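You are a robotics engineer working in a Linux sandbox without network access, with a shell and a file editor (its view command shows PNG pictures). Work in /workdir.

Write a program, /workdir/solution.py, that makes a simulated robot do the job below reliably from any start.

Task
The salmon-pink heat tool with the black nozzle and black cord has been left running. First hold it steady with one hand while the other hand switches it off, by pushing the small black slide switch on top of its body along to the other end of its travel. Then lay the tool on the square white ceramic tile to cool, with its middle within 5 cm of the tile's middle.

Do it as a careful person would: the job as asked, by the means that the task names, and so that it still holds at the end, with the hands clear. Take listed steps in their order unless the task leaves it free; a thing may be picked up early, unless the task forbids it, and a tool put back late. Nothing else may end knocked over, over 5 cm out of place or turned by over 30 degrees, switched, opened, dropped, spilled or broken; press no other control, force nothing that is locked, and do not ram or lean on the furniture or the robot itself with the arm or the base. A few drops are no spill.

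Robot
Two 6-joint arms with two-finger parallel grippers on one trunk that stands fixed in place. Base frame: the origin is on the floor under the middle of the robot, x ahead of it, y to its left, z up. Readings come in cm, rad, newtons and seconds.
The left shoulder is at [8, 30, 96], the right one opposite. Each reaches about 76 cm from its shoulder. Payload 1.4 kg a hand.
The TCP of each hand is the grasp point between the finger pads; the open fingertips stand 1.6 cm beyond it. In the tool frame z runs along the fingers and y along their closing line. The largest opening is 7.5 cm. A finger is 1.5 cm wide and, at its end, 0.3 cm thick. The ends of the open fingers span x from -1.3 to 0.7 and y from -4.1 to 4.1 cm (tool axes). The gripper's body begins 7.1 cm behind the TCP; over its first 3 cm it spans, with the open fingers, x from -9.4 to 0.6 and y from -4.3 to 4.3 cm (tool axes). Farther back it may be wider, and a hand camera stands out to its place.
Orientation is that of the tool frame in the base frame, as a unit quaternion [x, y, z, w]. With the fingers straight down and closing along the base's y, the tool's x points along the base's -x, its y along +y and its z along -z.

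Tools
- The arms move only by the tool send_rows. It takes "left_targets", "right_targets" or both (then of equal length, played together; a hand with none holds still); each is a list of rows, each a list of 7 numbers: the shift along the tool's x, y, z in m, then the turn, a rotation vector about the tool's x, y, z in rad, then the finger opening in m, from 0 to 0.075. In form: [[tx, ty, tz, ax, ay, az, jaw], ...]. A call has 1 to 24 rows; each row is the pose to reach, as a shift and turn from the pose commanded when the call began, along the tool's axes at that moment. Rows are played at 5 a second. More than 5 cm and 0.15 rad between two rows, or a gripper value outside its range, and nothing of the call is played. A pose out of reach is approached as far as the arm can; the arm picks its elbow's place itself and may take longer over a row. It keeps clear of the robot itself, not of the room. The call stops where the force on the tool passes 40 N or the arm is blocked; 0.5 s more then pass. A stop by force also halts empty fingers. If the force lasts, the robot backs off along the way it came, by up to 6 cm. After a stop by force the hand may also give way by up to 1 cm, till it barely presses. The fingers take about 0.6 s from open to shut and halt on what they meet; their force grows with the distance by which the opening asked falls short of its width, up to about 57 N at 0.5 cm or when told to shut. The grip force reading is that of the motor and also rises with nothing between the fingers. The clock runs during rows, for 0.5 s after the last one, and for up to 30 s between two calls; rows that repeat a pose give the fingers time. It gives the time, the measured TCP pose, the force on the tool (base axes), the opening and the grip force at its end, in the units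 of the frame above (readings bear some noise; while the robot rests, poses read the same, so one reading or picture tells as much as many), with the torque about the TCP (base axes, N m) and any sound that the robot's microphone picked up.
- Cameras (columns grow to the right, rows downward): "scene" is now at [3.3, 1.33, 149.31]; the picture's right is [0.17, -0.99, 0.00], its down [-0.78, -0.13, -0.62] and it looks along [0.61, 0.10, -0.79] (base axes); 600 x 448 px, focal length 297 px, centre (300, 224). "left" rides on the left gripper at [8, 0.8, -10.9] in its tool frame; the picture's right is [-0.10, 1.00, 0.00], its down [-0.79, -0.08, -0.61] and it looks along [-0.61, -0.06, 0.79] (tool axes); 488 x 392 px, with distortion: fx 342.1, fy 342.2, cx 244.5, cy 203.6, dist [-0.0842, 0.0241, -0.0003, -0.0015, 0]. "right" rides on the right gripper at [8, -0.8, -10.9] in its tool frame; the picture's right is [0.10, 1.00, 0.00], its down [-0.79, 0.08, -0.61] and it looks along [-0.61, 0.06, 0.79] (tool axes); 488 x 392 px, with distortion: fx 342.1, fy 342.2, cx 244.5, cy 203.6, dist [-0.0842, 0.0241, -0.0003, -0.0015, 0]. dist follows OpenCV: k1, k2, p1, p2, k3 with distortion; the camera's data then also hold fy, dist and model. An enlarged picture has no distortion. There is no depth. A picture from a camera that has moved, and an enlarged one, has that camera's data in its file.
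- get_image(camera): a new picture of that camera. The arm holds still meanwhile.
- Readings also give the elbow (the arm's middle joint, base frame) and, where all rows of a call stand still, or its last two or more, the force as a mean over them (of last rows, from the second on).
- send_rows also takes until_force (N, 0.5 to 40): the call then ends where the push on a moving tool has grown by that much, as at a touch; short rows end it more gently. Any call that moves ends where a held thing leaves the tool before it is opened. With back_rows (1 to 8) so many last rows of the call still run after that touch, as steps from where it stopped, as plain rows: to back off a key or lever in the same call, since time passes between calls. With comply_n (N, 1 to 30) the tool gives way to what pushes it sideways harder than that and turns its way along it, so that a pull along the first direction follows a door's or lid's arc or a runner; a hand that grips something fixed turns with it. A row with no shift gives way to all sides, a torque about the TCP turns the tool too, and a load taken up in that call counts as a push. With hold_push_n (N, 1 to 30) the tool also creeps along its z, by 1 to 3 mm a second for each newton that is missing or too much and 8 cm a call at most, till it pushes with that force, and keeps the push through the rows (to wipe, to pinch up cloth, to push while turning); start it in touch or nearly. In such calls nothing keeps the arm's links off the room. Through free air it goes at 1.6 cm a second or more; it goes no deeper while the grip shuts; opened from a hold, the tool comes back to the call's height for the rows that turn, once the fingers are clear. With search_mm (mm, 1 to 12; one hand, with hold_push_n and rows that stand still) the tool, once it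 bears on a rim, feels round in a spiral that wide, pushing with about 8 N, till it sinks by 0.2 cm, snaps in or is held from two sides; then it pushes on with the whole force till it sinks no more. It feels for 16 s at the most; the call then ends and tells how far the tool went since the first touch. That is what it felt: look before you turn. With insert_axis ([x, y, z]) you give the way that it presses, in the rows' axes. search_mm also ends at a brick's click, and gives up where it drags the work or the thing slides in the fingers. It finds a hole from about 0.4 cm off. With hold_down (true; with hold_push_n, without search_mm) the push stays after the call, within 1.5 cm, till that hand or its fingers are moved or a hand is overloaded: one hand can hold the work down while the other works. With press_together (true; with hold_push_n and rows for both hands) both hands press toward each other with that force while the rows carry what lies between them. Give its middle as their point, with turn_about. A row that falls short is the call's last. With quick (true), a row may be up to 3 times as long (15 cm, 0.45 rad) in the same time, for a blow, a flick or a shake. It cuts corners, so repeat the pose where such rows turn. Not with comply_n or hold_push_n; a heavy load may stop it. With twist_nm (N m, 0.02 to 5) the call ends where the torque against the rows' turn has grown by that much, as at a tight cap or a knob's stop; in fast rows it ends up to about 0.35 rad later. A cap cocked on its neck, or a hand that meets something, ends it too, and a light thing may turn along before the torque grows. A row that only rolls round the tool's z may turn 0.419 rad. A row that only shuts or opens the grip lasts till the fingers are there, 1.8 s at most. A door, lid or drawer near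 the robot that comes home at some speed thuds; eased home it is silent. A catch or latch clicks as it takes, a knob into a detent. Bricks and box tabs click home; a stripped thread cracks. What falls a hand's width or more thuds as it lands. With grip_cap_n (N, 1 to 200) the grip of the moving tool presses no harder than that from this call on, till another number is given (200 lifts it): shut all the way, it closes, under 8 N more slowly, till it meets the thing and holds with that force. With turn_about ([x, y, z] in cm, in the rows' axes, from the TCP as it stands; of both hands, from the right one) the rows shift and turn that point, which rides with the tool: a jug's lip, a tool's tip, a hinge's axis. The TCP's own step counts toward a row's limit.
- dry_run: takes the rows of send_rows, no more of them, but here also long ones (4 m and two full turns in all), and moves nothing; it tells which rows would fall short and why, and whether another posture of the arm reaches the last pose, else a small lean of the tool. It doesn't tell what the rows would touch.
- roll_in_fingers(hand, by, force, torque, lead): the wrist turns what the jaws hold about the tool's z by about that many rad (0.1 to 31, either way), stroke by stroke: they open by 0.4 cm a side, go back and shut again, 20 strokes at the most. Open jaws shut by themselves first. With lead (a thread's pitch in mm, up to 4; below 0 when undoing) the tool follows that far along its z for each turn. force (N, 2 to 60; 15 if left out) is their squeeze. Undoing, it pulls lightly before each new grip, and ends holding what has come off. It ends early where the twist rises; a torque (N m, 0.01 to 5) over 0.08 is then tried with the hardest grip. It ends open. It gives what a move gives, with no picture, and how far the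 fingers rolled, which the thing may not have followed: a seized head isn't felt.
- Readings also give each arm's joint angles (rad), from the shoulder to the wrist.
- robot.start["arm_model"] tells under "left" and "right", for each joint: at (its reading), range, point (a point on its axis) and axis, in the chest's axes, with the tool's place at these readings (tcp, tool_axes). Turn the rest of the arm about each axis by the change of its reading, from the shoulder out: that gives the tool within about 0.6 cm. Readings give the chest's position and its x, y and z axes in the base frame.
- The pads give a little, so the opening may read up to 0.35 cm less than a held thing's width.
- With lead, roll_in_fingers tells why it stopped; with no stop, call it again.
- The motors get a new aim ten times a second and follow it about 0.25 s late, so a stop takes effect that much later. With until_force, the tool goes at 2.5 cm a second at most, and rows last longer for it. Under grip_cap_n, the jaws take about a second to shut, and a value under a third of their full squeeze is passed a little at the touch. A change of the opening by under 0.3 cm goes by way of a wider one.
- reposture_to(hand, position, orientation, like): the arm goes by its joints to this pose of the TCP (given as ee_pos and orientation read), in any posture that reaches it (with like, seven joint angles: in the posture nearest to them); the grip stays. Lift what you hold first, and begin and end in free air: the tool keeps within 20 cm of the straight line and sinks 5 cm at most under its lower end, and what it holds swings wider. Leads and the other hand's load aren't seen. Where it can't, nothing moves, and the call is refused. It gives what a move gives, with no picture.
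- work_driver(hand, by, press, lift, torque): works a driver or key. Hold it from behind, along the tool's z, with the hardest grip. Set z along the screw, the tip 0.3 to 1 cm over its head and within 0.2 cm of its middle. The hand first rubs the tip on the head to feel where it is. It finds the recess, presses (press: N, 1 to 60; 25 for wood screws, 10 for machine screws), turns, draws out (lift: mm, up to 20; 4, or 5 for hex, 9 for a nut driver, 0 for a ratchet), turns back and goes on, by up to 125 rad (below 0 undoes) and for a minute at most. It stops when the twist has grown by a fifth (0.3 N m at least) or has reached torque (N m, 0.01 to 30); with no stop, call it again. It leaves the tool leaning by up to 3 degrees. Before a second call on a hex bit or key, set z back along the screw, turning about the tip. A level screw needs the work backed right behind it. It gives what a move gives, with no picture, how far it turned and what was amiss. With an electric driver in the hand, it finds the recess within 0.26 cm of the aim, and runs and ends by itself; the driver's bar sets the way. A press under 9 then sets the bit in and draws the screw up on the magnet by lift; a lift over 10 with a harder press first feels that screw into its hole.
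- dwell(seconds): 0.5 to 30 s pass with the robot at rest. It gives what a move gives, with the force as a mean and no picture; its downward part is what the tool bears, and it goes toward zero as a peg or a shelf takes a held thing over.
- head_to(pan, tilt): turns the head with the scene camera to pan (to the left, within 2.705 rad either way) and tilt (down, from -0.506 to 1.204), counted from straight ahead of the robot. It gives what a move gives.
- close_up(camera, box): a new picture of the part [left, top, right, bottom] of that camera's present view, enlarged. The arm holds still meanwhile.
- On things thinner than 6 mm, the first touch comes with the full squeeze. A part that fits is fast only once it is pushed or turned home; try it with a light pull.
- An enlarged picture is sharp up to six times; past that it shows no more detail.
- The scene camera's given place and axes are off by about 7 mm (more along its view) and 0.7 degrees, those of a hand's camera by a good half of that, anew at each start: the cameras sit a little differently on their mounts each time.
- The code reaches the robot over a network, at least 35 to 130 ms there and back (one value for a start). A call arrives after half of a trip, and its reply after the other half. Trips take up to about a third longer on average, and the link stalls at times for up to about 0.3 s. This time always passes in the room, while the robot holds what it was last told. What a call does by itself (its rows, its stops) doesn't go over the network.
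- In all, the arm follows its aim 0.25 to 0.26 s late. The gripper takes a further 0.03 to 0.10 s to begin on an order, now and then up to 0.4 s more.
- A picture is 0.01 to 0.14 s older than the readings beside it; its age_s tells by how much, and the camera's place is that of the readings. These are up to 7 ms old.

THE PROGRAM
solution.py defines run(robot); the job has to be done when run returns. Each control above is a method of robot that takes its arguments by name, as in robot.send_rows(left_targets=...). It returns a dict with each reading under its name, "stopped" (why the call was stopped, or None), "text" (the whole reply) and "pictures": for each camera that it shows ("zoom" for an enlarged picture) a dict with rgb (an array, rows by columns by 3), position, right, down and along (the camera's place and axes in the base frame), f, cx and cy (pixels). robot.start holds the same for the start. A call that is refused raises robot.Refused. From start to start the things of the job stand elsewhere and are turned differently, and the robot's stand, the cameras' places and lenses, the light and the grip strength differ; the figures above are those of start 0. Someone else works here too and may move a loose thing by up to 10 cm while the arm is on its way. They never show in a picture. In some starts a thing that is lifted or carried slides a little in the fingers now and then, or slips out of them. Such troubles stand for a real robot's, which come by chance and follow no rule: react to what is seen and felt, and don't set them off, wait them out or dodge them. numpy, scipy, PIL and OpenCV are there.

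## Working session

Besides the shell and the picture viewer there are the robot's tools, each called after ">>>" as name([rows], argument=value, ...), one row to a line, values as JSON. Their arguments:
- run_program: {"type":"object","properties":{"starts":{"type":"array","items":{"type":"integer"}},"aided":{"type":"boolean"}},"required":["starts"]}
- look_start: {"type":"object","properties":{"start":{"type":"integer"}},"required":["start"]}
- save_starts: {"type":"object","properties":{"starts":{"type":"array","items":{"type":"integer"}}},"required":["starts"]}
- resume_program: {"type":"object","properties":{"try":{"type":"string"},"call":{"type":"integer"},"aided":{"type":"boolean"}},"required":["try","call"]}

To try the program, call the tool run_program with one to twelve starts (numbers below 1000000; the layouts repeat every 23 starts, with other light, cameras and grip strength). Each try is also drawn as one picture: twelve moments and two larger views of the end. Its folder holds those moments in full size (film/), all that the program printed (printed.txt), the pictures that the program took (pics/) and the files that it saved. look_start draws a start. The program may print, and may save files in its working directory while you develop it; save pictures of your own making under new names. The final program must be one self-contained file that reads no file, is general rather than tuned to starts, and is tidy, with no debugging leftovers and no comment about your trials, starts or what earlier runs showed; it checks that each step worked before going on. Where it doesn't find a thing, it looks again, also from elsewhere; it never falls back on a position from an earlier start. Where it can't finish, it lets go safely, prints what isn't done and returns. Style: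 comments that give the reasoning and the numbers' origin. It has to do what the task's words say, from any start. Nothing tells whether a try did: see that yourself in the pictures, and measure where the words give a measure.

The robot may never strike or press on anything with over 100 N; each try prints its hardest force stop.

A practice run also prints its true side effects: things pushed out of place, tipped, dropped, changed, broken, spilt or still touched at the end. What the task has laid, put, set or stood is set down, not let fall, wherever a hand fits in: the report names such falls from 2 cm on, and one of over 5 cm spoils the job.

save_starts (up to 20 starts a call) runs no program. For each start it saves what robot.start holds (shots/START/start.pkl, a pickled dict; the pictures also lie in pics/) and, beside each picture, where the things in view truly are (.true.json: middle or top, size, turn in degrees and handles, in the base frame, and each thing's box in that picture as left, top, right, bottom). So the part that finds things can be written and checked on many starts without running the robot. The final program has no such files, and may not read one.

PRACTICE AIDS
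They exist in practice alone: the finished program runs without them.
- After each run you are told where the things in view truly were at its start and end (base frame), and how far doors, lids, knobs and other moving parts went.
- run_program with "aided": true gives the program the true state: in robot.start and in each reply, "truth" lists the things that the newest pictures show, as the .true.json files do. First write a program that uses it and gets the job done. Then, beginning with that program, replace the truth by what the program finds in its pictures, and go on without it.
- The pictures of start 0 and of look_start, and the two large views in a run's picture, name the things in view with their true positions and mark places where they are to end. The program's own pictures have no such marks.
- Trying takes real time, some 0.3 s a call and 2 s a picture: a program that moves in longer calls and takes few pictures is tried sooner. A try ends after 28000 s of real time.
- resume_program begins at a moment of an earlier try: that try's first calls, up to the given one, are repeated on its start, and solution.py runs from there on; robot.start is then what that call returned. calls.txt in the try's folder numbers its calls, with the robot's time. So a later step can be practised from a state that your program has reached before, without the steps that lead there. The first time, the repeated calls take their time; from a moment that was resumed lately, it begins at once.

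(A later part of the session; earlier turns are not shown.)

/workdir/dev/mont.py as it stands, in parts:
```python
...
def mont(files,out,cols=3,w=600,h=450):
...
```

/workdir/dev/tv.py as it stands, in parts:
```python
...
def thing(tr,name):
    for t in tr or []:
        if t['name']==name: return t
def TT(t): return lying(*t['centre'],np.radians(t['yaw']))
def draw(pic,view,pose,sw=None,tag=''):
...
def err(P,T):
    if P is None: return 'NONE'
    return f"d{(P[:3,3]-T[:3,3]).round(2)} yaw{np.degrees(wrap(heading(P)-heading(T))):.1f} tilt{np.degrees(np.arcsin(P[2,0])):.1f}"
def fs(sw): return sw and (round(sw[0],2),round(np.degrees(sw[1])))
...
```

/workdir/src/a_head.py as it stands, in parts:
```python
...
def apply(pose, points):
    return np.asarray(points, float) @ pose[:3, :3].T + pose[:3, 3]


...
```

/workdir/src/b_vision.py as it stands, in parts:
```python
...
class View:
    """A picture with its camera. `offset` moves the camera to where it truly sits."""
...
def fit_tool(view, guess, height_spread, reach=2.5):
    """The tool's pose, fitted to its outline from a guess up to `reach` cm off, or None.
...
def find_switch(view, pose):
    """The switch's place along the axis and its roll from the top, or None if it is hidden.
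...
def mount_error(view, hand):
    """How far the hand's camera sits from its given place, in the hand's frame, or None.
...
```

```bash
cd /workdir && cat dev/base.py && cat dev/e3.py && cat dev/tv.py && cat dev/tv2.py && cat dev/mont.py
```

```text
import numpy as np, pickle, cv2
from scipy.spatial.transform import Rotation as Rot
def rv(v): return Rot.from_rotvec(v).as_matrix()
def pose(R,p):
    T=np.eye(4); T[:3,:3]=R; T[:3,3]=p; return T
def inv(T): return pose(T[:3,:3].T,-T[:3,:3].T@T[:3,3])
def wrap(a): return (a+np.pi)%(2*np.pi)-np.pi
D=np.radians
DOWN=np.diag([-1.,1,-1])
def orient(az,lean=0,side=0,spin=0):
    "fingers down, camera toward robot; spin about z, side lean, outward lean, azimuth (deg)"
    return rv([0,0,D(az)])@rv([0,-D(lean),0])@rv([D(side),0,0])@rv([0,0,D(spin)])@DOWN
def ik(T,side):
    sy=30 if side=='left' else -30
    R=T[:3,:3]; W=T[:3,3]+R@np.array([-4.39,0,-16.64])-np.array([6,sy,96])
    az=np.arctan2(W[1],W[0]); Ra=rv([0,0,-az])@R; z=Ra[:,2]
    lean=np.arctan2(z[0],-z[2]); sd=np.arcsin(z[1])
    M=(rv([0,-lean,0])@rv([sd,0,0])).T@Ra@DOWN
    spin=np.arctan2(M[1,0],M[0,0])
    r=np.hypot(W[0],W[1])-2-7.4*np.sin(lean); h=W[2]+7.4*np.cos(lean)
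    d=np.hypot(r,h); a,b=26.39,25.23
    c=np.clip((d*d-a*a-b*b)/(2*a*b),-1,1); e=np.arccos(c)
    q2=np.arctan2(r,h)-np.arctan2(b*np.sin(e),a+b*np.cos(e)); q4=e+0.240
    q5=np.pi-lean-q2-q4
    return dict(az=az,q2=q2,q4=q4,q5=q5,sd=sd,spin=spin,slack=a+b-d)
class H:
    def __init__(s,robot):
        s.r=robot; s.last=robot.start; s.log=[]; s.jaw={'left':7.5,'right':7.5}
        s.cmd={k:s.T(k) for k in ('left','right')}
    def T(s,k): return pose(Rot.from_quat(s.last[k+'_orientation']).as_matrix(),s.last[k+'_ee_pos'])
    def upd(s,r):
        if 'left_ee_pos' in r: s.last=r
        return r
    def go(s,k,T,jaw=None,step=3.0,astep=0.12,hold=0,verbose=True,**kw):
        if jaw is not None: s.jaw[k]=jaw
        A=s.cmd[k]; Dl=inv(A)@T; w=Rot.from_matrix(Dl[:3,:3]).as_rotvec()
        n=max(1,int(np.ceil(max(np.linalg.norm(Dl[:3,3])/step,np.linalg.norm(w)/astep))))
        P=[A@pose(rv(w*i/n),Dl[:3,3]*i/n) for i in range(1,n+1)]+[T]*hold
        for i in range(0,len(P),24):
            rows=[]
            for Q in P[i:i+24]:
                d=inv(s.cmd[k])@Q
                rows.append([*(d[:3,3]/100),*Rot.from_matrix(d[:3,:3]).as_rotvec(),s.jaw[k]/100])
            r=s.upd(s.r.send_rows(**{k+'_targets':[[float(x) for x in q] for q in rows]},**kw))
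            s.cmd[k]=P[i:i+24][-1]
            if r['stopped'] or 'out of reach' in r['text']:
                print('STOP',r['stopped'],[l for l in r['text'].split('\n') if 'reach' in l]); s.cmd[k]=s.T(k); break
        M=s.T(k)
        if verbose:
            print(f"{r['time_s']} {k} tgt",T[:3,3].round(2),'err',(M[:3,3]-T[:3,3]).round(2),'rot',np.degrees(Rot.from_matrix(M[:3,:3]@T[:3,:3].T).as_rotvec()).round(1),'F',r[k+'_wrist_force'],'w',r[k+'_width'],r[k+'_gripper_force'],'q',r[k+'_joint angles'],[l for l in r['text'].split('\n') if 'sound' in l or 'hear' in l or 'micro' in l])
        return r
    def rec(s,tag,r,cam):
        p=r['pictures'][cam]
        s.log.append(dict(tag=tag,pic=p,L=s.T('left'),R=s.T('right'),last={k:v for k,v in s.last.items() if k not in('pictures','truth')},truth=r.get('truth')))
        return p
    def pic(s,cam,tag=''): return s.rec(tag,s.upd(s.r.get_image(camera=cam)),cam)
    def zoom(s,cam,box,tag=''): return s.rec(tag,s.upd(s.r.close_up(camera=cam,box=[int(b) for b in box])),'zoom')
    def zoom_at(s,p,P,half=50,tag=''):
        u,v=proj(p,P); return s.zoom('scene',[u-half,v-half*.75,u+half,v+half*.75],tag)
    def save(s): pickle.dump(s.log,open('log.pkl','wb'))
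def proj(p,P):
    d=np.array(P)-p['position']; z=d@p['along']
    return p['cx']+p['f']*(d@p['right'])/z, p['cy']+p['f']*(d@p['down'])/z
def thing(tr,name):
    for t in tr or []:
        if t['name']==name: return t
def toolT(t):
    y=D(t['yaw']); return pose(rv([0,0,y]),t['centre'])   # x toward the rear
def grasp(u,cam_rear,alpha,roll=0,up=0.5):
    "hand pose in the heat tool's frame (x to the rear); alpha>0 leans toward the camera side"
    R=rv([0,-D(alpha),0])@DOWN
    if cam_rear: R=rv([0,0,np.pi])@R
    return pose(rv([D(roll),0,0]),[0,0,0])@pose(R,[u,0,up])
def margin(q): return min(q['slack']/1.0,(1.536-abs(q['q5']))/0.08,(2.059-abs(q['spin']))/0.08,(1.536-abs(q['sd']))/0.08)
def pusher(u,h,lean=40,side=0,lat=0):
    "right hand in the heat tool's frame with its fingertip at (u,lat,h); camera on +y side"
    R=rv([D(side),0,0])@rv([0,-D(lean),0])@rv([0,0,-np.pi/2])@DOWN
    return pose(R,np.array([u,lat,h])-R@np.array([-0.3,0,1.6]))
def up(z): return pose(np.eye(3),[0,0,z])
def run(robot):
    h=H(robot); sp=robot.start['pictures']['scene']
    t=thing(robot.start['truth'],'craft heat tool'); T=toolT(t); tile=thing(robot.start['truth'],'drying tile')
    for c in ('left','right','scene'): h.rec('start'+c,robot.start,c)
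    h.zoom_at(sp,t['centre'],60,'tool')
    h.zoom_at(sp,[57,-8,76],110,'tile')
    c=[(abs(al-15)+2*abs(r),cr,al,r,u) for cr in (True,False) for al in range(-10,26,5) for r in range(-30,31,5) for u in (2,) if min(margin(ik(up(z)@T@grasp(u,cr,al,r),'left')) for z in (0,6))>0.7]
    if c:
        _,cr,al,r,u=min(c); print(cr,al,r,u)
        G=T@grasp(u,cr,al,r)
        h.go('left',up(8)@G@up(-3)); h.pic('left','hover')
        h.go('left',G@up(-5)); h.pic('left','near')
    h.save()
import sys,glob,pickle,json,time
exec(open('../src/a_head.py').read()+open('../src/b_vision.py').read())
from mont import mont
def thing(tr,name):
    for t in tr or []:
        if t['name']==name: return t
def TT(t): return lying(*t['centre'],np.radians(t['yaw']))
def draw(pic,view,pose,sw=None,tag=''):
    im=pic['rgb'][:,:,::-1].copy()
    if pose is not None:
        pts,n,k=expected_edges(view,pose)
        for p,kk in zip(view.project(apply(pose,pts)),k): cv2.circle(im,(int(round(p[0])),int(round(p[1]))),1,[(0,255,0),(255,255,0),(0,255,255)][kk],-1)
        if sw:
            l,w,h=SWITCH_SIZE
            b=np.array(list(itertools.product((-l/2,l/2),(-w/2,w/2),(RADIUS-.05,RADIUS+h))))
            cv2.polylines(im,[cv2.convexHull(np.round(view.project(apply(pose@turn(x=sw[1]),b+(sw[0],0,0)))).astype(np.int32))],True,(255,0,255),1)
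    cv2.putText(im,tag,(4,22),0,0.8,(0,255,255),2)
    return im
def err(P,T):
    if P is None: return 'NONE'
    return f"d{(P[:3,3]-T[:3,3]).round(2)} yaw{np.degrees(wrap(heading(P)-heading(T))):.1f} tilt{np.degrees(np.arcsin(P[2,0])):.1f}"
def fs(sw): return sw and (round(sw[0],2),round(np.degrees(sw[1])))
def terr(P,t): return 'NONE' if P is None else f"{(P[:2,3]-t['top'][:2]).round(1)} {((np.degrees(heading(P))-t['yaw']+45)%90-45):.0f}"
if __name__=='__main__':
    for i in range(23):
        s=pickle.load(open(f'../shots/{i}/start.pkl','rb')); th=json.load(open(f'../shots/{i}/pics/000_scene.true.json'))['things']
        v=View(s['pictures']['scene']); t0=time.time(); c=search_tool(v); t1=time.time(); tile=find_tile(v)
        print(i,len(c),err(c[0] if c else None,TT(thing(th,'craft heat tool'))),'tile',terr(tile,thing(th,'drying tile')),round(t1-t0,2),round(time.time()-t1,2))
from tv import *
ims=[]
for d in sorted(glob.glob('../runs/006_*')):
    log=pickle.load(open(d+'/log.pkl','rb')); L={e['tag']:e for e in log}
    tr=L['startscene']['truth']; T=TT(thing(tr,'craft heat tool'))
    v=View(L['tile']['pic']); print(d[12:],'tile',terr(find_tile(v),thing(tr,'drying tile')))
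    g=search_tool(View(L['startscene']['pic']))[0]
    e=L['tool']; v=View(e['pic']); t0=time.time(); P=fit_tool(v,g,0.3); t1=time.time(); sw=P is not None and find_switch(v,P)
    print('   zoom',err(P,T),fs(sw),round(t1-t0,2),round(time.time()-t1,2)); ims.append(draw(e['pic'],v,P,sw,d[12:]))
    m=mount_error(View(L['startleft']['pic']),L['startleft']['L'])
    for tag in ('hover','near'):
        e=L[tag]; v=View(e['pic'],e['L'][:3,:3]@m); Q=fit_tool(v,P if P is not None else g,1.5); sw=Q is not None and find_switch(v,Q)
        m2=mount_error(View(e['pic']),e['L'])
        print('  ',tag,err(Q,T),fs(sw),m.round(2),m2 if m2 is None else m2.round(2)); ims.append(draw(e['pic'],v,Q,sw,tag))
mont(ims,'m.png',6,320,250)
import sys,glob,cv2,numpy as np,os
def mont(files,out,cols=3,w=600,h=450):
    ims=[]
    for f in files:
        im=cv2.imread(f) if isinstance(f,str) else f
        s=min(w/im.shape[1],h/im.shape[0]); im=cv2.resize(im,None,fx=s,fy=s,interpolation=cv2.INTER_AREA if s<1 else cv2.INTER_CUBIC)
        c=np.zeros((h,w,3),np.uint8); c[:im.shape[0],:im.shape[1]]=im[:h,:w]
        if isinstance(f,str): cv2.putText(c,os.path.basename(f)[:-4],(4,16),0,0.55,(0,255,255),1,cv2.LINE_AA)
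        ims.append(c)
    while len(ims)%cols: ims.append(np.zeros_like(ims[0]))
    cv2.imwrite(out,np.vstack([np.hstack(ims[i:i+cols]) for i in range(0,len(ims),cols)]))
if __name__=='__main__':
    d=sys.argv[1]; fs=sorted(glob.glob(d+'/pics/*.png')); fs=[f for f in fs if '/000_' not in f]
    a=int(sys.argv[2]) if len(sys.argv)>2 else 0; b=int(sys.argv[3]) if len(sys.argv)>3 else 99
    cols=int(sys.argv[4]) if len(sys.argv)>4 else 3
    print(len(fs)); w=1800//cols
    mont(fs[a:b],'/workdir/dev/m.png',cols,w,w*3//4)
```

View /workdir/start0/pics/000_scene.png

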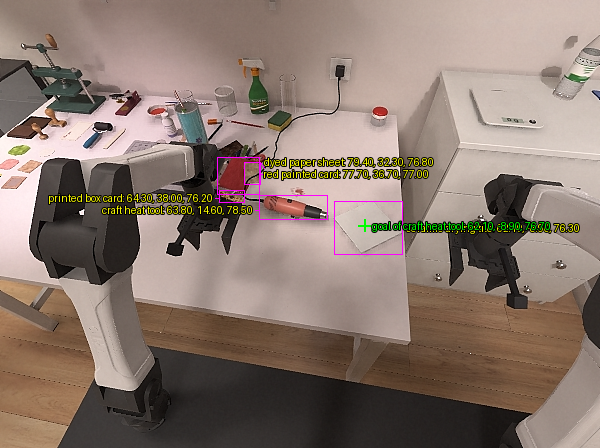

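```bash
cd /workdir && cat dev/e2.py; cat runs/005_start17/printed.txt; ls runs/005_start17 runs/005_start17/pics; cat runs/005_start17/calls.txt | cut -c1-200; cat dev/t5.py
```

```text
def up(z): return pose(np.eye(3),[0,0,z])
def run(robot):
    h=H(robot); sp=robot.start['pictures']['scene']
    t=thing(robot.start['truth'],'craft heat tool'); T=toolT(t); tile=thing(robot.start['truth'],'drying tile')
    def show(tag):
        h.zoom_at(sp,T[:3,3],70,tag); tr=h.log[-1]['truth']
        a=thing(tr,'craft heat tool'); b=thing(tr,'heat tool switch')
        print('   ',tag,a and (a['centre'],a['yaw'],a['tilt'],a['foot_top_z']),b and (b['centre'],b['now']))
        return a
    h.pic('left','open'); h.pic('right','open')
    g=grasp(6,True,40,0,0.3); G=T@g
    h.go('left',up(12)@G)
    h.go('left',up(5)@G); h.pic('left','l5')
    h.go('left',G,step=1)
    e=G[:3,3]-h.T('left')[:3,3]
    h.go('left',pose(np.eye(3),e)@G,step=1); h.pic('left','l0')
    h.go('left',h.cmd['left'],jaw=0,hold=3); h.pic('left','closed'); show('closed')
    h.go('left',up(3.5)@G,step=1); h.pic('left','lifted'); show('lifted')
    T=pose(rv([0,0,D(90)]),[46,8,78.4]); G=T@g
    h.go('left',up(3.5)@G,step=2); h.pic('left','carried'); show('carried')
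    for z in (1.5,0.5,0,-0.5,-1):
        h.go('left',up(z)@G,step=0.5); a=show('down %s'%z)
    h.pic('left','down')
    T=toolT(a)
    h.go('right',pose(orient(20,20),[40,-20,92]),jaw=0)
    h.go('right',T@pusher(-3,8,40,-15)); h.pic('right','r8'); show('r8'); h.pic('scene')
    h.go('right',T@pusher(-1.8,4.5,40,-15),step=1); h.pic('right','r4.5'); h.zoom('right',[120,60,380,270],'r4.5z'); show('r4.5'); h.pic('left','r4.5')
    for z in (3.5,3,2.5,2,1.5):
        h.go('right',T@pusher(-1.5,z,40,-15),step=0.5); h.zoom('right',[170,90,330,220],'r%s'%z)
    show('touch')
    for u in (-0.5,0.3,0.8,1.3,1.8,2.3):
        r=h.go('right',T@pusher(u,1.8,40,-15),step=0.3); print('  L',r['left_ee_pos'],r['left_wrist_force']); h.zoom('right',[170,90,330,220],'u%s'%u); tr=h.log[-1]['truth']; print('   ',thing(tr,'heat tool switch'))
    h.go('right',T@pusher(-1.8,4.5,40,-15),step=1); h.pic('right','after'); show('after')
    h.save()
3.8 left tgt [54.73 17.76 90.7 ] err [-0.29  0.42 -0.52] rot [0.6 0.8 0.6] F [11.1, 0.8, 0.7] w 7.49 0.0 q [0.094, 1.068, 0.0, 0.565, 1.539, 0.881, -1.593] []
5.0 left tgt [54.73 17.76 83.7 ] err [-0.16  0.47  0.33] rot [0.5 0.1 0.5] F [-11.1, -0.5, 0.2] w 7.49 0.1 q [0.094, 1.031, 0.0, 0.878, 1.25, 0.881, -1.597] []
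6.9 left tgt [54.73 17.76 78.7 ] err [0.32 0.26 0.61] rot [ 0.4 -0.7  0.3] F [-1.7, 1.3, 1.5] w 7.49 0.1 q [0.098, 1.091, 0.0, 0.955, 1.1, 0.881, -1.597] []
7.7 left tgt [54.41 17.49 78.09] err [-0.    0.26  0.16] rot [ 0.5 -0.2  0. ] F [1.1, 0.3, 0.9] w 7.49 0.0 q [0.103, 1.086, 0.0, 1.007, 1.061, 0.881, -1.595] []
9.3 left tgt [54.41 17.49 78.09] err [0.07 0.26 0.21] rot [ 0.3 -0.4  0.1] F [-1.2, 0.6, 0.1] w 4.8 58.7 q [0.103, 1.087, 0.0, 1.004, 1.061, 0.88, -1.595] []
    closed ([53.7, 11.7, 78.4], 85.0, 0, [76.0, 80.8]) ([53.8, 12.6, 81.2], 0.9)
11.1 left tgt [54.73 17.76 82.2 ] err [-0.8   0.24 -1.95] rot [0.9 2.4 0.1] F [1.5, -0.6, -5.1] w 4.8 58.2 q [0.101, 1.093, 0.0, 0.913, 1.196, 0.885, -1.597] []
    lifted ([53.1, 11.9, 80.2], 85.0, 3, [77.6, 82.7]) ([53.4, 12.7, 82.9], 0.9)
12.9 left tgt [46.  14.  82.2] err [-0.51  0.6  -1.31] rot [ 1.4  1.5 -0.5] F [8.4, 0.4, -4.0] w 4.8 58.8 q [0.209, 0.66, 0.0, 1.688, 0.66, 0.909, -1.314] []
    carried ([45.4, 8.5, 81.0], 91.0, 2, [78.4, 83.6]) ([45.5, 9.4, 83.8], 0.9)
14.7 left tgt [46.  14.  80.2] err [-0.2   0.54 -0.28] rot [1.5 0.5 0.1] F [0.3, -0.1, -0.6] w 4.8 58.5 q [0.211, 0.674, 0.0, 1.709, 0.6, 0.915, -1.302] []
    down 1.5 ([45.8, 8.4, 80.1], 92.0, 1, [77.6, 82.6]) ([45.8, 9.3, 82.9], 0.9)
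15.8 left tgt [46.  14.  79.2] err [-0.26  0.54 -0.14] rot [1.4 0.5 0.1] F [0.5, 1.0, -0.6] w 4.8 58.5 q [0.211, 0.689, 0.0, 1.721, 0.572, 0.915, -1.302] []
    down 0.5 ([45.8, 8.4, 79.3], 92.0, 1, [76.8, 81.8]) ([45.8, 9.3, 82.1], 0.9)
16.6 left tgt [46.  14.  78.7] err [-0.14  0.5  -0.2 ] rot [ 1.4  0.4 -0.1] F [0.6, 0.4, -0.5] w 4.8 58.8 q [0.211, 0.703, 0.0, 1.723, 0.557, 0.915, -1.302] []
    down 0 ([45.9, 8.4, 78.7], 92.0, 1, [76.2, 81.3]) ([45.9, 9.3, 81.5], 0.9)
17.6 left tgt [46.  14.  78.2] err [-0.12  0.52 -0.05] rot [1.3 0.2 0.1] F [-2.1, 0.6, 1.8] w 4.8 58.4 q [0.211, 0.71, 0.0, 1.73, 0.538, 0.913, -1.3] []
    down -0.5 ([45.9, 8.4, 78.4], 92.0, 0, [75.9, 80.9]) ([45.9, 9.2, 81.2], 0.9)
18.6 left tgt [46.  14.  77.7] err [0.02 0.34 0.38] rot [ 1.  -0.2 -0. ] F [-0.2, 0.9, 2.7] w 4.8 58.9 q [0.211, 0.714, 0.0, 1.73, 0.525, 0.909, -1.3] []
    down -1 ([46.0, 8.2, 78.4], 92.0, 0, [76.0, 80.8]) ([46.0, 9.1, 81.2], 0.9)
20.4 right tgt [ 40. -20.  92.] err [ 0.1  -0.13 -0.2 ] rot [-0.1  0.5 -0.6] F [6.8, 0.5, 1.0] w 0.0 45.6 q [0.278, 0.195, 0.0, 1.855, 0.75, 1.548, -0.058] []
22.8 right tgt [45.53  4.15 87.51] err [-0.03 -0.38  0.27] rot [-0.4 -0.1 -0.3] F [-0.6, -0.8, 0.9] w 0.0 45.5 q [0.518, 0.707, 0.0, 1.449, 0.419, 1.082, 0.536] []
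    r8 ([46.1, 8.2, 78.4], 92.0, 0, [76.0, 80.8]) ([46.0, 9.1, 81.2], 0.9)
24.5 right tgt [45.49  5.35 84.01] err [ 0.25 -0.    0.87] rot [ 0.5 -0.5  0.1] F [1.9, -1.6, 1.9] w 0.0 45.6 q [0.541, 0.782, 0.0, 1.452, 0.314, 1.084, 0.557] []
    r4.5 ([46.1, 8.2, 78.4], 92.0, 0, [76.0, 80.8]) ([46.0, 9.1, 81.2], 0.9)
26.1 right tgt [45.48  5.65 83.01] err [0.17 0.01 0.9 ] rot [ 0.5 -0.5  0.1] F [-0.7, -1.0, 2.4] w 0.0 45.4 q [0.548, 0.803, 0.0, 1.459, 0.284, 1.086, 0.562] []
27.1 right tgt [45.48  5.65 82.51] err [0.21 0.05 0.88] rot [ 0.5 -0.5  0.1] F [-0.3, 0.0, 2.3] w 0.0 44.5 q [0.548, 0.813, 0.0, 1.461, 0.272, 1.086, 0.562] []
28.0 right tgt [45.48  5.65 82.01] err [0.22 0.04 0.78] rot [ 0.5 -0.5  0.1] F [-0.1, -0.7, 2.0] w 0.0 45.3 q [0.548, 0.826, 0.0, 1.464, 0.258, 1.086, 0.564] []
28.9 right tgt [45.48  5.65 81.51] err [0.23 0.07 1.11] rot [ 0.5 -0.5  0.1] F [0.2, -0.5, 2.9] w 0.0 45.7 q [0.548, 0.829, 0.0, 1.464, 0.251, 1.086, 0.564] []
29.8 right tgt [45.48  5.65 81.01] err [0.29 0.14 1.58] rot [ 0.7 -0.7  0.2] F [-0.1, -1.2, 3.7] w 0.0 45.3 q [0.546, 0.831, 0.0, 1.466, 0.244, 1.082, 0.564] []
    touch ([46.1, 8.2, 78.4], 92.0, 0, [76.0, 80.8]) ([46.0, 9.1, 81.2], 0.9)
31.4 right tgt [45.45  6.65 81.31] err [ 0.44 -0.56  1.33] rot [ 0.8 -0.3 -0.4] F [-5.1, -5.3, 3.7] w 0.0 45.7 q [0.552, 0.838, 0.0, 1.452, 0.25, 1.089, 0.579] []
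  L [46.04, 14.35, 78.08] [-0.5, 0.9, 3.2]
    {'name': 'heat tool switch', 'centre': [46.0, 9.1, 81.2], 'handles': [[46.0, 9.1, 81.3]], 'moves': 'slides', 'axis': [0.04, -1.0, 0.0], 'now': 0.9, 'shut_open': [0.0, 0.9]}
32.7 right tgt [45.42  7.45 81.31] err [ 0.63 -0.73  1.42] rot [ 0.6 -0.7 -0.7] F [-5.3, -6.9, 2.5] w 0.0 45.6 q [0.562, 0.846, 0.0, 1.429, 0.253, 1.103, 0.59] []
  L [46.07, 14.41, 78.06] [-0.9, 2.2, 3.3]
    {'name': 'heat tool switch', 'centre': [46.1, 9.2, 81.2], 'handles': [[46.1, 9.2, 81.3]], 'moves': 'slides', 'axis': [0.04, -1.0, 0.0], 'now': 0.9, 'shut_open': [0.0, 0.9]}
33.8 right tgt [45.4   7.95 81.31] err [ 0.74 -0.57  1.47] rot [ 0.7 -0.9 -0.6] F [-4.5, -5.7, 3.9] w 0.0 44.9 q [0.572, 0.86, 0.0, 1.405, 0.257, 1.11, 0.599] []
  L [46.08, 14.46, 78.06] [-0.7, 1.3, 3.4]
    {'name': 'heat tool switch', 'centre': [46.1, 9.3, 81.2], 'handles': [[46.1, 9.3, 81.3]], 'moves': 'slides', 'axis': [0.04, -1.0, 0.0], 'now': 0.9, 'shut_open': [0.0, 0.9]}
34.9 right tgt [45.38  8.45 81.31] err [ 0.79 -0.76  1.47] rot [ 0.5 -0.7 -0.9] F [-1.8, -5.1, 3.8] w 0.0 45.1 q [0.579, 0.867, 0.0, 1.389, 0.267, 1.114, 0.607] []
  L [46.08, 14.46, 78.06] [0.4, 0.8, 3.4]
    {'name': 'heat tool switch', 'centre': [46.1, 9.4, 81.2], 'handles': [[46.1, 9.4, 81.3]], 'moves': 'slides', 'axis': [0.04, -1.0, 0.0], 'now': 0.81, 'shut_open': [0.0, 0.9]}
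36.0 right tgt [45.37  8.95 81.31] err [ 0.89 -0.98  1.47] rot [ 0.3 -0.8 -1. ] F [-5.6, -6.7, 3.9] w 0.0 45.3 q [0.585, 0.874, 0.0, 1.374, 0.272, 1.122, 0.613] []
  L [46.12, 14.49, 78.07] [-0.8, 1.1, 2.8]
    {'name': 'heat tool switch', 'centre': [46.1, 9.7, 81.2], 'handles': [[46.1, 9.7, 81.3]], 'moves': 'slides', 'axis': [0.04, -1.0, 0.0], 'now': 0.55, 'shut_open': [0.0, 0.9]}
37.1 right tgt [45.35  9.45 81.31] err [ 0.9  -0.84  1.47] rot [ 0.3 -1.  -1. ] F [-5.1, -6.6, 3.7] w 0.0 45.2 q [0.595, 0.885, 0.0, 1.356, 0.274, 1.129, 0.621] ['heard: click']
  L [46.14, 14.54, 78.07] [-1.3, 2.1, 3.4]
    {'name': 'heat tool switch', 'centre': [46.1, 10.3, 81.2], 'handles': [[46.1, 10.3, 81.3]], 'moves': 'slides', 'axis': [0.04, -1.0, 0.0], 'now': -0.0, 'shut_open': [0.0, 0.9]}
38.9 right tgt [45.49  5.35 84.01] err [ 0.06  0.11 -0.74] rot [-0.5  0.3 -0.4] F [4.6, 2.5, -1.2] w 0.0 45.0 q [0.548, 0.813, 0.0, 1.456, 0.297, 1.098, 0.569] []
    after ([46.2, 8.4, 78.4], 92.0, 0, [76.0, 80.8]) ([46.1, 10.2, 81.2], 0.0)
runs/005_start17:
calls.txt
film
film.png
log.pkl
pics
printed.txt
solution.py

runs/005_start17/pics:
000_left.json
000_left.png
000_right.json
000_right.png
000_scene.json
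000_scene.png
001_left.json
001_left.png
002_right.json
002_right.png
005_left.json
005_left.png
009_left.json
009_left.png
011_left.json
011_left.png
012_zoom.json
012_zoom.png
015_left.json
015_left.png
016_zoom.json
016_zoom.png
018_left.json
018_left.png
019_zoom.json
019_zoom.png
021_zoom.json
021_zoom.png
023_zoom.json
023_zoom.png
026_zoom.json
026_zoom.png
028_zoom.json
028_zoom.png
030_zoom.json
030_zoom.png
031_left.json
031_left.png
035_right.json
035_right.png
036_zoom.json
036_zoom.png
037_scene.json
037_scene.png
039_right.json
039_right.png
040_zoom.json
040_zoom.png
041_zoom.json
041_zoom.png
042_left.json
042_left.png
044_zoom.json
044_zoom.png
046_zoom.json
046_zoom.png
048_zoom.json
048_zoom.png
051_zoom.json
051_zoom.png
053_zoom.json
053_zoom.png
054_zoom.json
054_zoom.png
056_zoom.json
056_zoom.png
058_zoom.json
058_zoom.png
060_zoom.json
060_zoom.png
063_zoom.json
063_zoom.png
065_zoom.json
065_zoom.png
067_zoom.json
067_zoom.png
069_right.json
069_right.png
070_zoom.json
070_zoom.png
1 0.1 s get_image
2 0.2 s get_image
3 3.8 s send_rows
4 5.0 s send_rows
5 5.1 s get_image
6 6.9 s send_rows
7 7.7 s send_rows
8 7.7 s get_image
9 9.3 s send_rows
10 9.4 s get_image
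11 9.5 s close_up
12 11.1 s send_rows
13 11.2 s get_image
14 11.3 s close_up
15 12.9 s send_rows
16 13.0 s get_image
17 13.1 s close_up
18 14.7 s send_rows
19 14.8 s close_up
20 15.8 s send_rows
21 15.8 s close_up
22 16.6 s send_rows
23 16.7 s close_up
24 17.6 s send_rows
25 17.6 s close_up
26 18.6 s send_rows
27 18.7 s close_up
28 18.8 s get_image
29 20.4 s send_rows
30 22.8 s send_rows
31 22.9 s get_image
32 23.0 s close_up
33 23.1 s get_image
34 24.5 s send_rows
35 24.6 s get_image
36 24.7 s close_up
37 24.8 s close_up
38 24.9 s get_image
39 26.1 s send_rows
40 26.1 s close_up
41 27.1 s send_rows
42 27.2 s close_up
43 28.0 s send_rows
44 28.1 s close_up
45 28.9 s send_rows
46 29.0 s close_up
47 29.8 s send_rows
48 29.9 s close_up
49 30.0 s close_up
50 31.4 s send_rows
51 31.5 s close_up
52 32.7 s send_rows
53 32.8 s close_up
54 33.8 s send_rows
55 33.9 s close_up
56 34.9 s send_rows
57 35.0 s close_up
58 36.0 s send_rows
59 36.1 s close_up
60 37.1 s send_rows
61 37.2 s close_up
62 38.9 s send_rows
63 38.9 s get_image
64 39.0 s close_up
from base import *
from mont import mont
def tips(p):
    g=cv2.GaussianBlur(p['rgb'].astype('f4').max(2),(0,0),0.8)
    out=[]
    for u0,v0 in EXP:
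        x0,y0=int(u0-40),int(v0-35); w=g[y0:y0+85,x0:x0+80]
        lo=np.percentile(w[-12:],10); hi=np.median(w[:40])
        n,lab=cv2.connectedComponents((w<lo+0.45*(hi-lo)).astype('u1'))
        k=np.bincount(lab[-1][lab[-1]>0]).argmax(); ys,xs=np.nonzero(lab==k)
        top=ys.min(); out.append((x0+xs[ys<top+4].mean(),y0+top,lo,hi))
    return out
for side in ('left','right'):
    EXP=[(160,165),(342,150)] if side=='left' else [(148,150),(330,165)]
    A=[];ims=[]
    for i in range(23):
        s=pickle.load(open(f'../shots/{i}/start.pkl','rb')); p=s['pictures'][side]
        T=pose(Rot.from_quat(s[side+'_orientation']).as_matrix(),s[side+'_ee_pos'])
        t=tips(p); K=np.array([[p['f'],0,p['cx']],[0,p['fy'],p['cy']],[0,0,1]])
        n=cv2.undistortPoints(np.array([[q[:2]] for q in t],'f8'),K,p['dist'])[:,0]
        d=(np.c_[n,[1,1]]@np.array([p['right'],p['down'],p['along']]))@T[:3,:3]
        c=(inv(T)@[*p['position'],1])[:3]
        # two points 7.8 apart along y with equal x,z
        M=np.c_[-d[0],d[1]]; l=np.linalg.lstsq(M,[0,7.8,0],rcond=None)[0]
        mid=c+(l[0]*d[0]+l[1]*d[1])/2; A.append(mid)
        if side=='right' or i<3: print(side,i,np.round(t).astype(int).tolist(),mid.round(2),(M@l-[0,7.8,0]).round(2))
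        im=p['rgb'][100:230,100:390,::-1].copy()
        for q in t: cv2.circle(im,(int(q[0])-100,int(q[1])-100),2,(0,255,0),-1)
        ims.append(im)
    print(side,np.median(A,0),np.std(A,0),c)
mont(ims,'m.png',6,290,130)
```

```bash
cd /workdir/dev && cat > tv3.py <<'EOF'
from tv import *
ims=[]
log=pickle.load(open('../runs/005_start17/log.pkl','rb'))
ml=mount_error(View(log[0]['pic']),log[0]['L']); mr=mount_error(View(log[1]['pic']),log[1]['R']); print(ml,mr)
T=None
for e in log:
    t=thing(e['truth'],'craft heat tool'); s=thing(e['truth'],'heat tool switch')
    if t: T=TT(t)
    if T is None: continue
    p=e['pic']; pos=np.array(p['position'])
    cam='L' if np.linalg.norm(pos-e['L'][:3,3])<15 and np.linalg.norm(pos-apply(e['L'],(8,.8,-10.9)))<2.5 else 'R' if np.linalg.norm(pos-apply(e['R'],(8,-.8,-10.9)))<2.5 else 'S'
    off=np.zeros(3)
    if cam=='L' and ml is not None: off=e['L'][:3,:3]@ml
    if cam=='R' and mr is not None: off=e['R'][:3,:3]@mr
    v=View(p,off); P=fit_tool(v,T,1.5 if cam!='S' else .5); sw=P is not None and find_switch(v,P)
    print(e['tag'],cam,p['rgb'].shape,err(P,T),fs(sw),s and s['now'])
    ims.append(draw(p,v,P,sw,e['tag']))
mont(ims,'m.png',6,320,250)
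EOF
python3 tv3.py
```

```text
[ 0.0884558  -0.42760328  0.70127027] [0.07081799 0.32012993 0.36591926]
open L (392, 488, 3) d[-0.91 -0.37 -0.86] yaw-0.6 tilt0.4 (2.54, -13) 0.9
open R (392, 488, 3) NONE False 0.9
l5 L (392, 488, 3) d[-0.12 -0.28 -0.13] yaw-0.9 tilt-1.0 None 0.9
l0 L (392, 488, 3) d[-0.46 -0.5  -0.32] yaw-5.2 tilt-0.8 None 0.9
closed L (392, 488, 3) d[-0.16 -0.32  0.  ] yaw-2.7 tilt-2.6 None 0.9
closed S (448, 600, 3) d[-0.66  0.53 -0.09] yaw-0.2 tilt0.4 (1.06, 6) 0.9
lifted L (392, 488, 3) d[ 0.15 -0.4   0.06] yaw-0.7 tilt-2.3 None 0.9
lifted S (448, 600, 3) d[-0.68  0.45 -0.12] yaw-0.3 tilt0.5 (0.98, 6) 0.9
carried L (392, 488, 3) NONE False 0.9
carried S (448, 600, 3) d[-0.61  0.52 -0.11] yaw0.3 tilt0.6 (1.06, 9) 0.9
down 1.5 S (448, 600, 3) d[-0.61  0.55 -0.12] yaw-0.2 tilt0.6 (0.98, 6) 0.9
down 0.5 S (448, 600, 3) d[-0.67  0.56 -0.13] yaw-0.2 tilt0.6 (1.02, 2) 0.9
down 0 S (448, 600, 3) d[-0.62  0.53 -0.14] yaw-0.1 tilt0.5 (0.98, 1) 0.9
down -0.5 S (448, 600, 3) d[-0.62  0.49 -0.14] yaw0.0 tilt0.6 (1.06, 2) 0.9
down -1 S (448, 600, 3) d[-0.56  0.58 -0.14] yaw0.2 tilt0.5 (1.02, -1) 0.9
down L (392, 488, 3) NONE False 0.9
r8 R (392, 488, 3) d[-0.44  0.28  0.38] yaw-1.4 tilt0.9 (1.38, 9) 0.9
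r8 S (448, 600, 3) d[-0.65  0.56 -0.15] yaw0.1 tilt0.4 (0.98, 0) 0.9
 S (448, 600, 3) d[-0.49  0.68 -0.03] yaw-0.9 tilt0.4 (1.94, 46) 0.9
r4.5 R (392, 488, 3) d[-0.35  0.21  0.36] yaw-1.5 tilt0.8 (1.42, 10) 0.9
r4.5z R (392, 488, 3) d[ 0.67  0.58 -0.44] yaw-5.5 tilt-1.0 (2.02, 3) 0.9
r4.5 S (448, 600, 3) d[-0.65  0.57 -0.14] yaw0.1 tilt0.4 (1.06, 0) 0.9
r4.5 L (392, 488, 3) NONE False 0.9
r3.5 R (392, 488, 3) d[ 0.4   0.02 -0.13] yaw-4.3 tilt0.1 (2.18, 5) 0.9
r3 R (392, 488, 3) d[ 1.37  0.76 -0.76] yaw-7.2 tilt-1.7 (2.5, 2) 0.9
r2.5 R (392, 488, 3) d[0.21 0.22 0.19] yaw-3.3 tilt0.4 (1.58, 5) 0.9
r2 R (392, 488, 3) d[0.03 0.13 0.28] yaw-3.1 tilt0.4 (1.46, 5) 0.9
r1.5 R (392, 488, 3) d[0.17 0.25 0.15] yaw-3.2 tilt0.4 (1.58, 5) 0.9
touch S (448, 600, 3) d[-0.67  0.55 -0.1 ] yaw0.1 tilt0.4 (0.98, -1) 0.9
u-0.5 R (392, 488, 3) d[0.17 0.35 0.17] yaw-3.0 tilt0.4 (1.58, 6) 0.9
u0.3 R (392, 488, 3) NONE False 0.9
u0.8 R (392, 488, 3) NONE False 0.9
u1.3 R (392, 488, 3) NONE False 0.81
u1.8 R (392, 488, 3) NONE False 0.55
u2.3 R (392, 488, 3) NONE False -0.0
after R (392, 488, 3) d[-0.04 -0.1   0.45] yaw-1.6 tilt0.9 (2.38, 10) 0.0
after S (448, 600, 3) d[-0.67  0.54 -0.1 ] yaw0.4 tilt0.2 (1.86, 2) 0.0
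```

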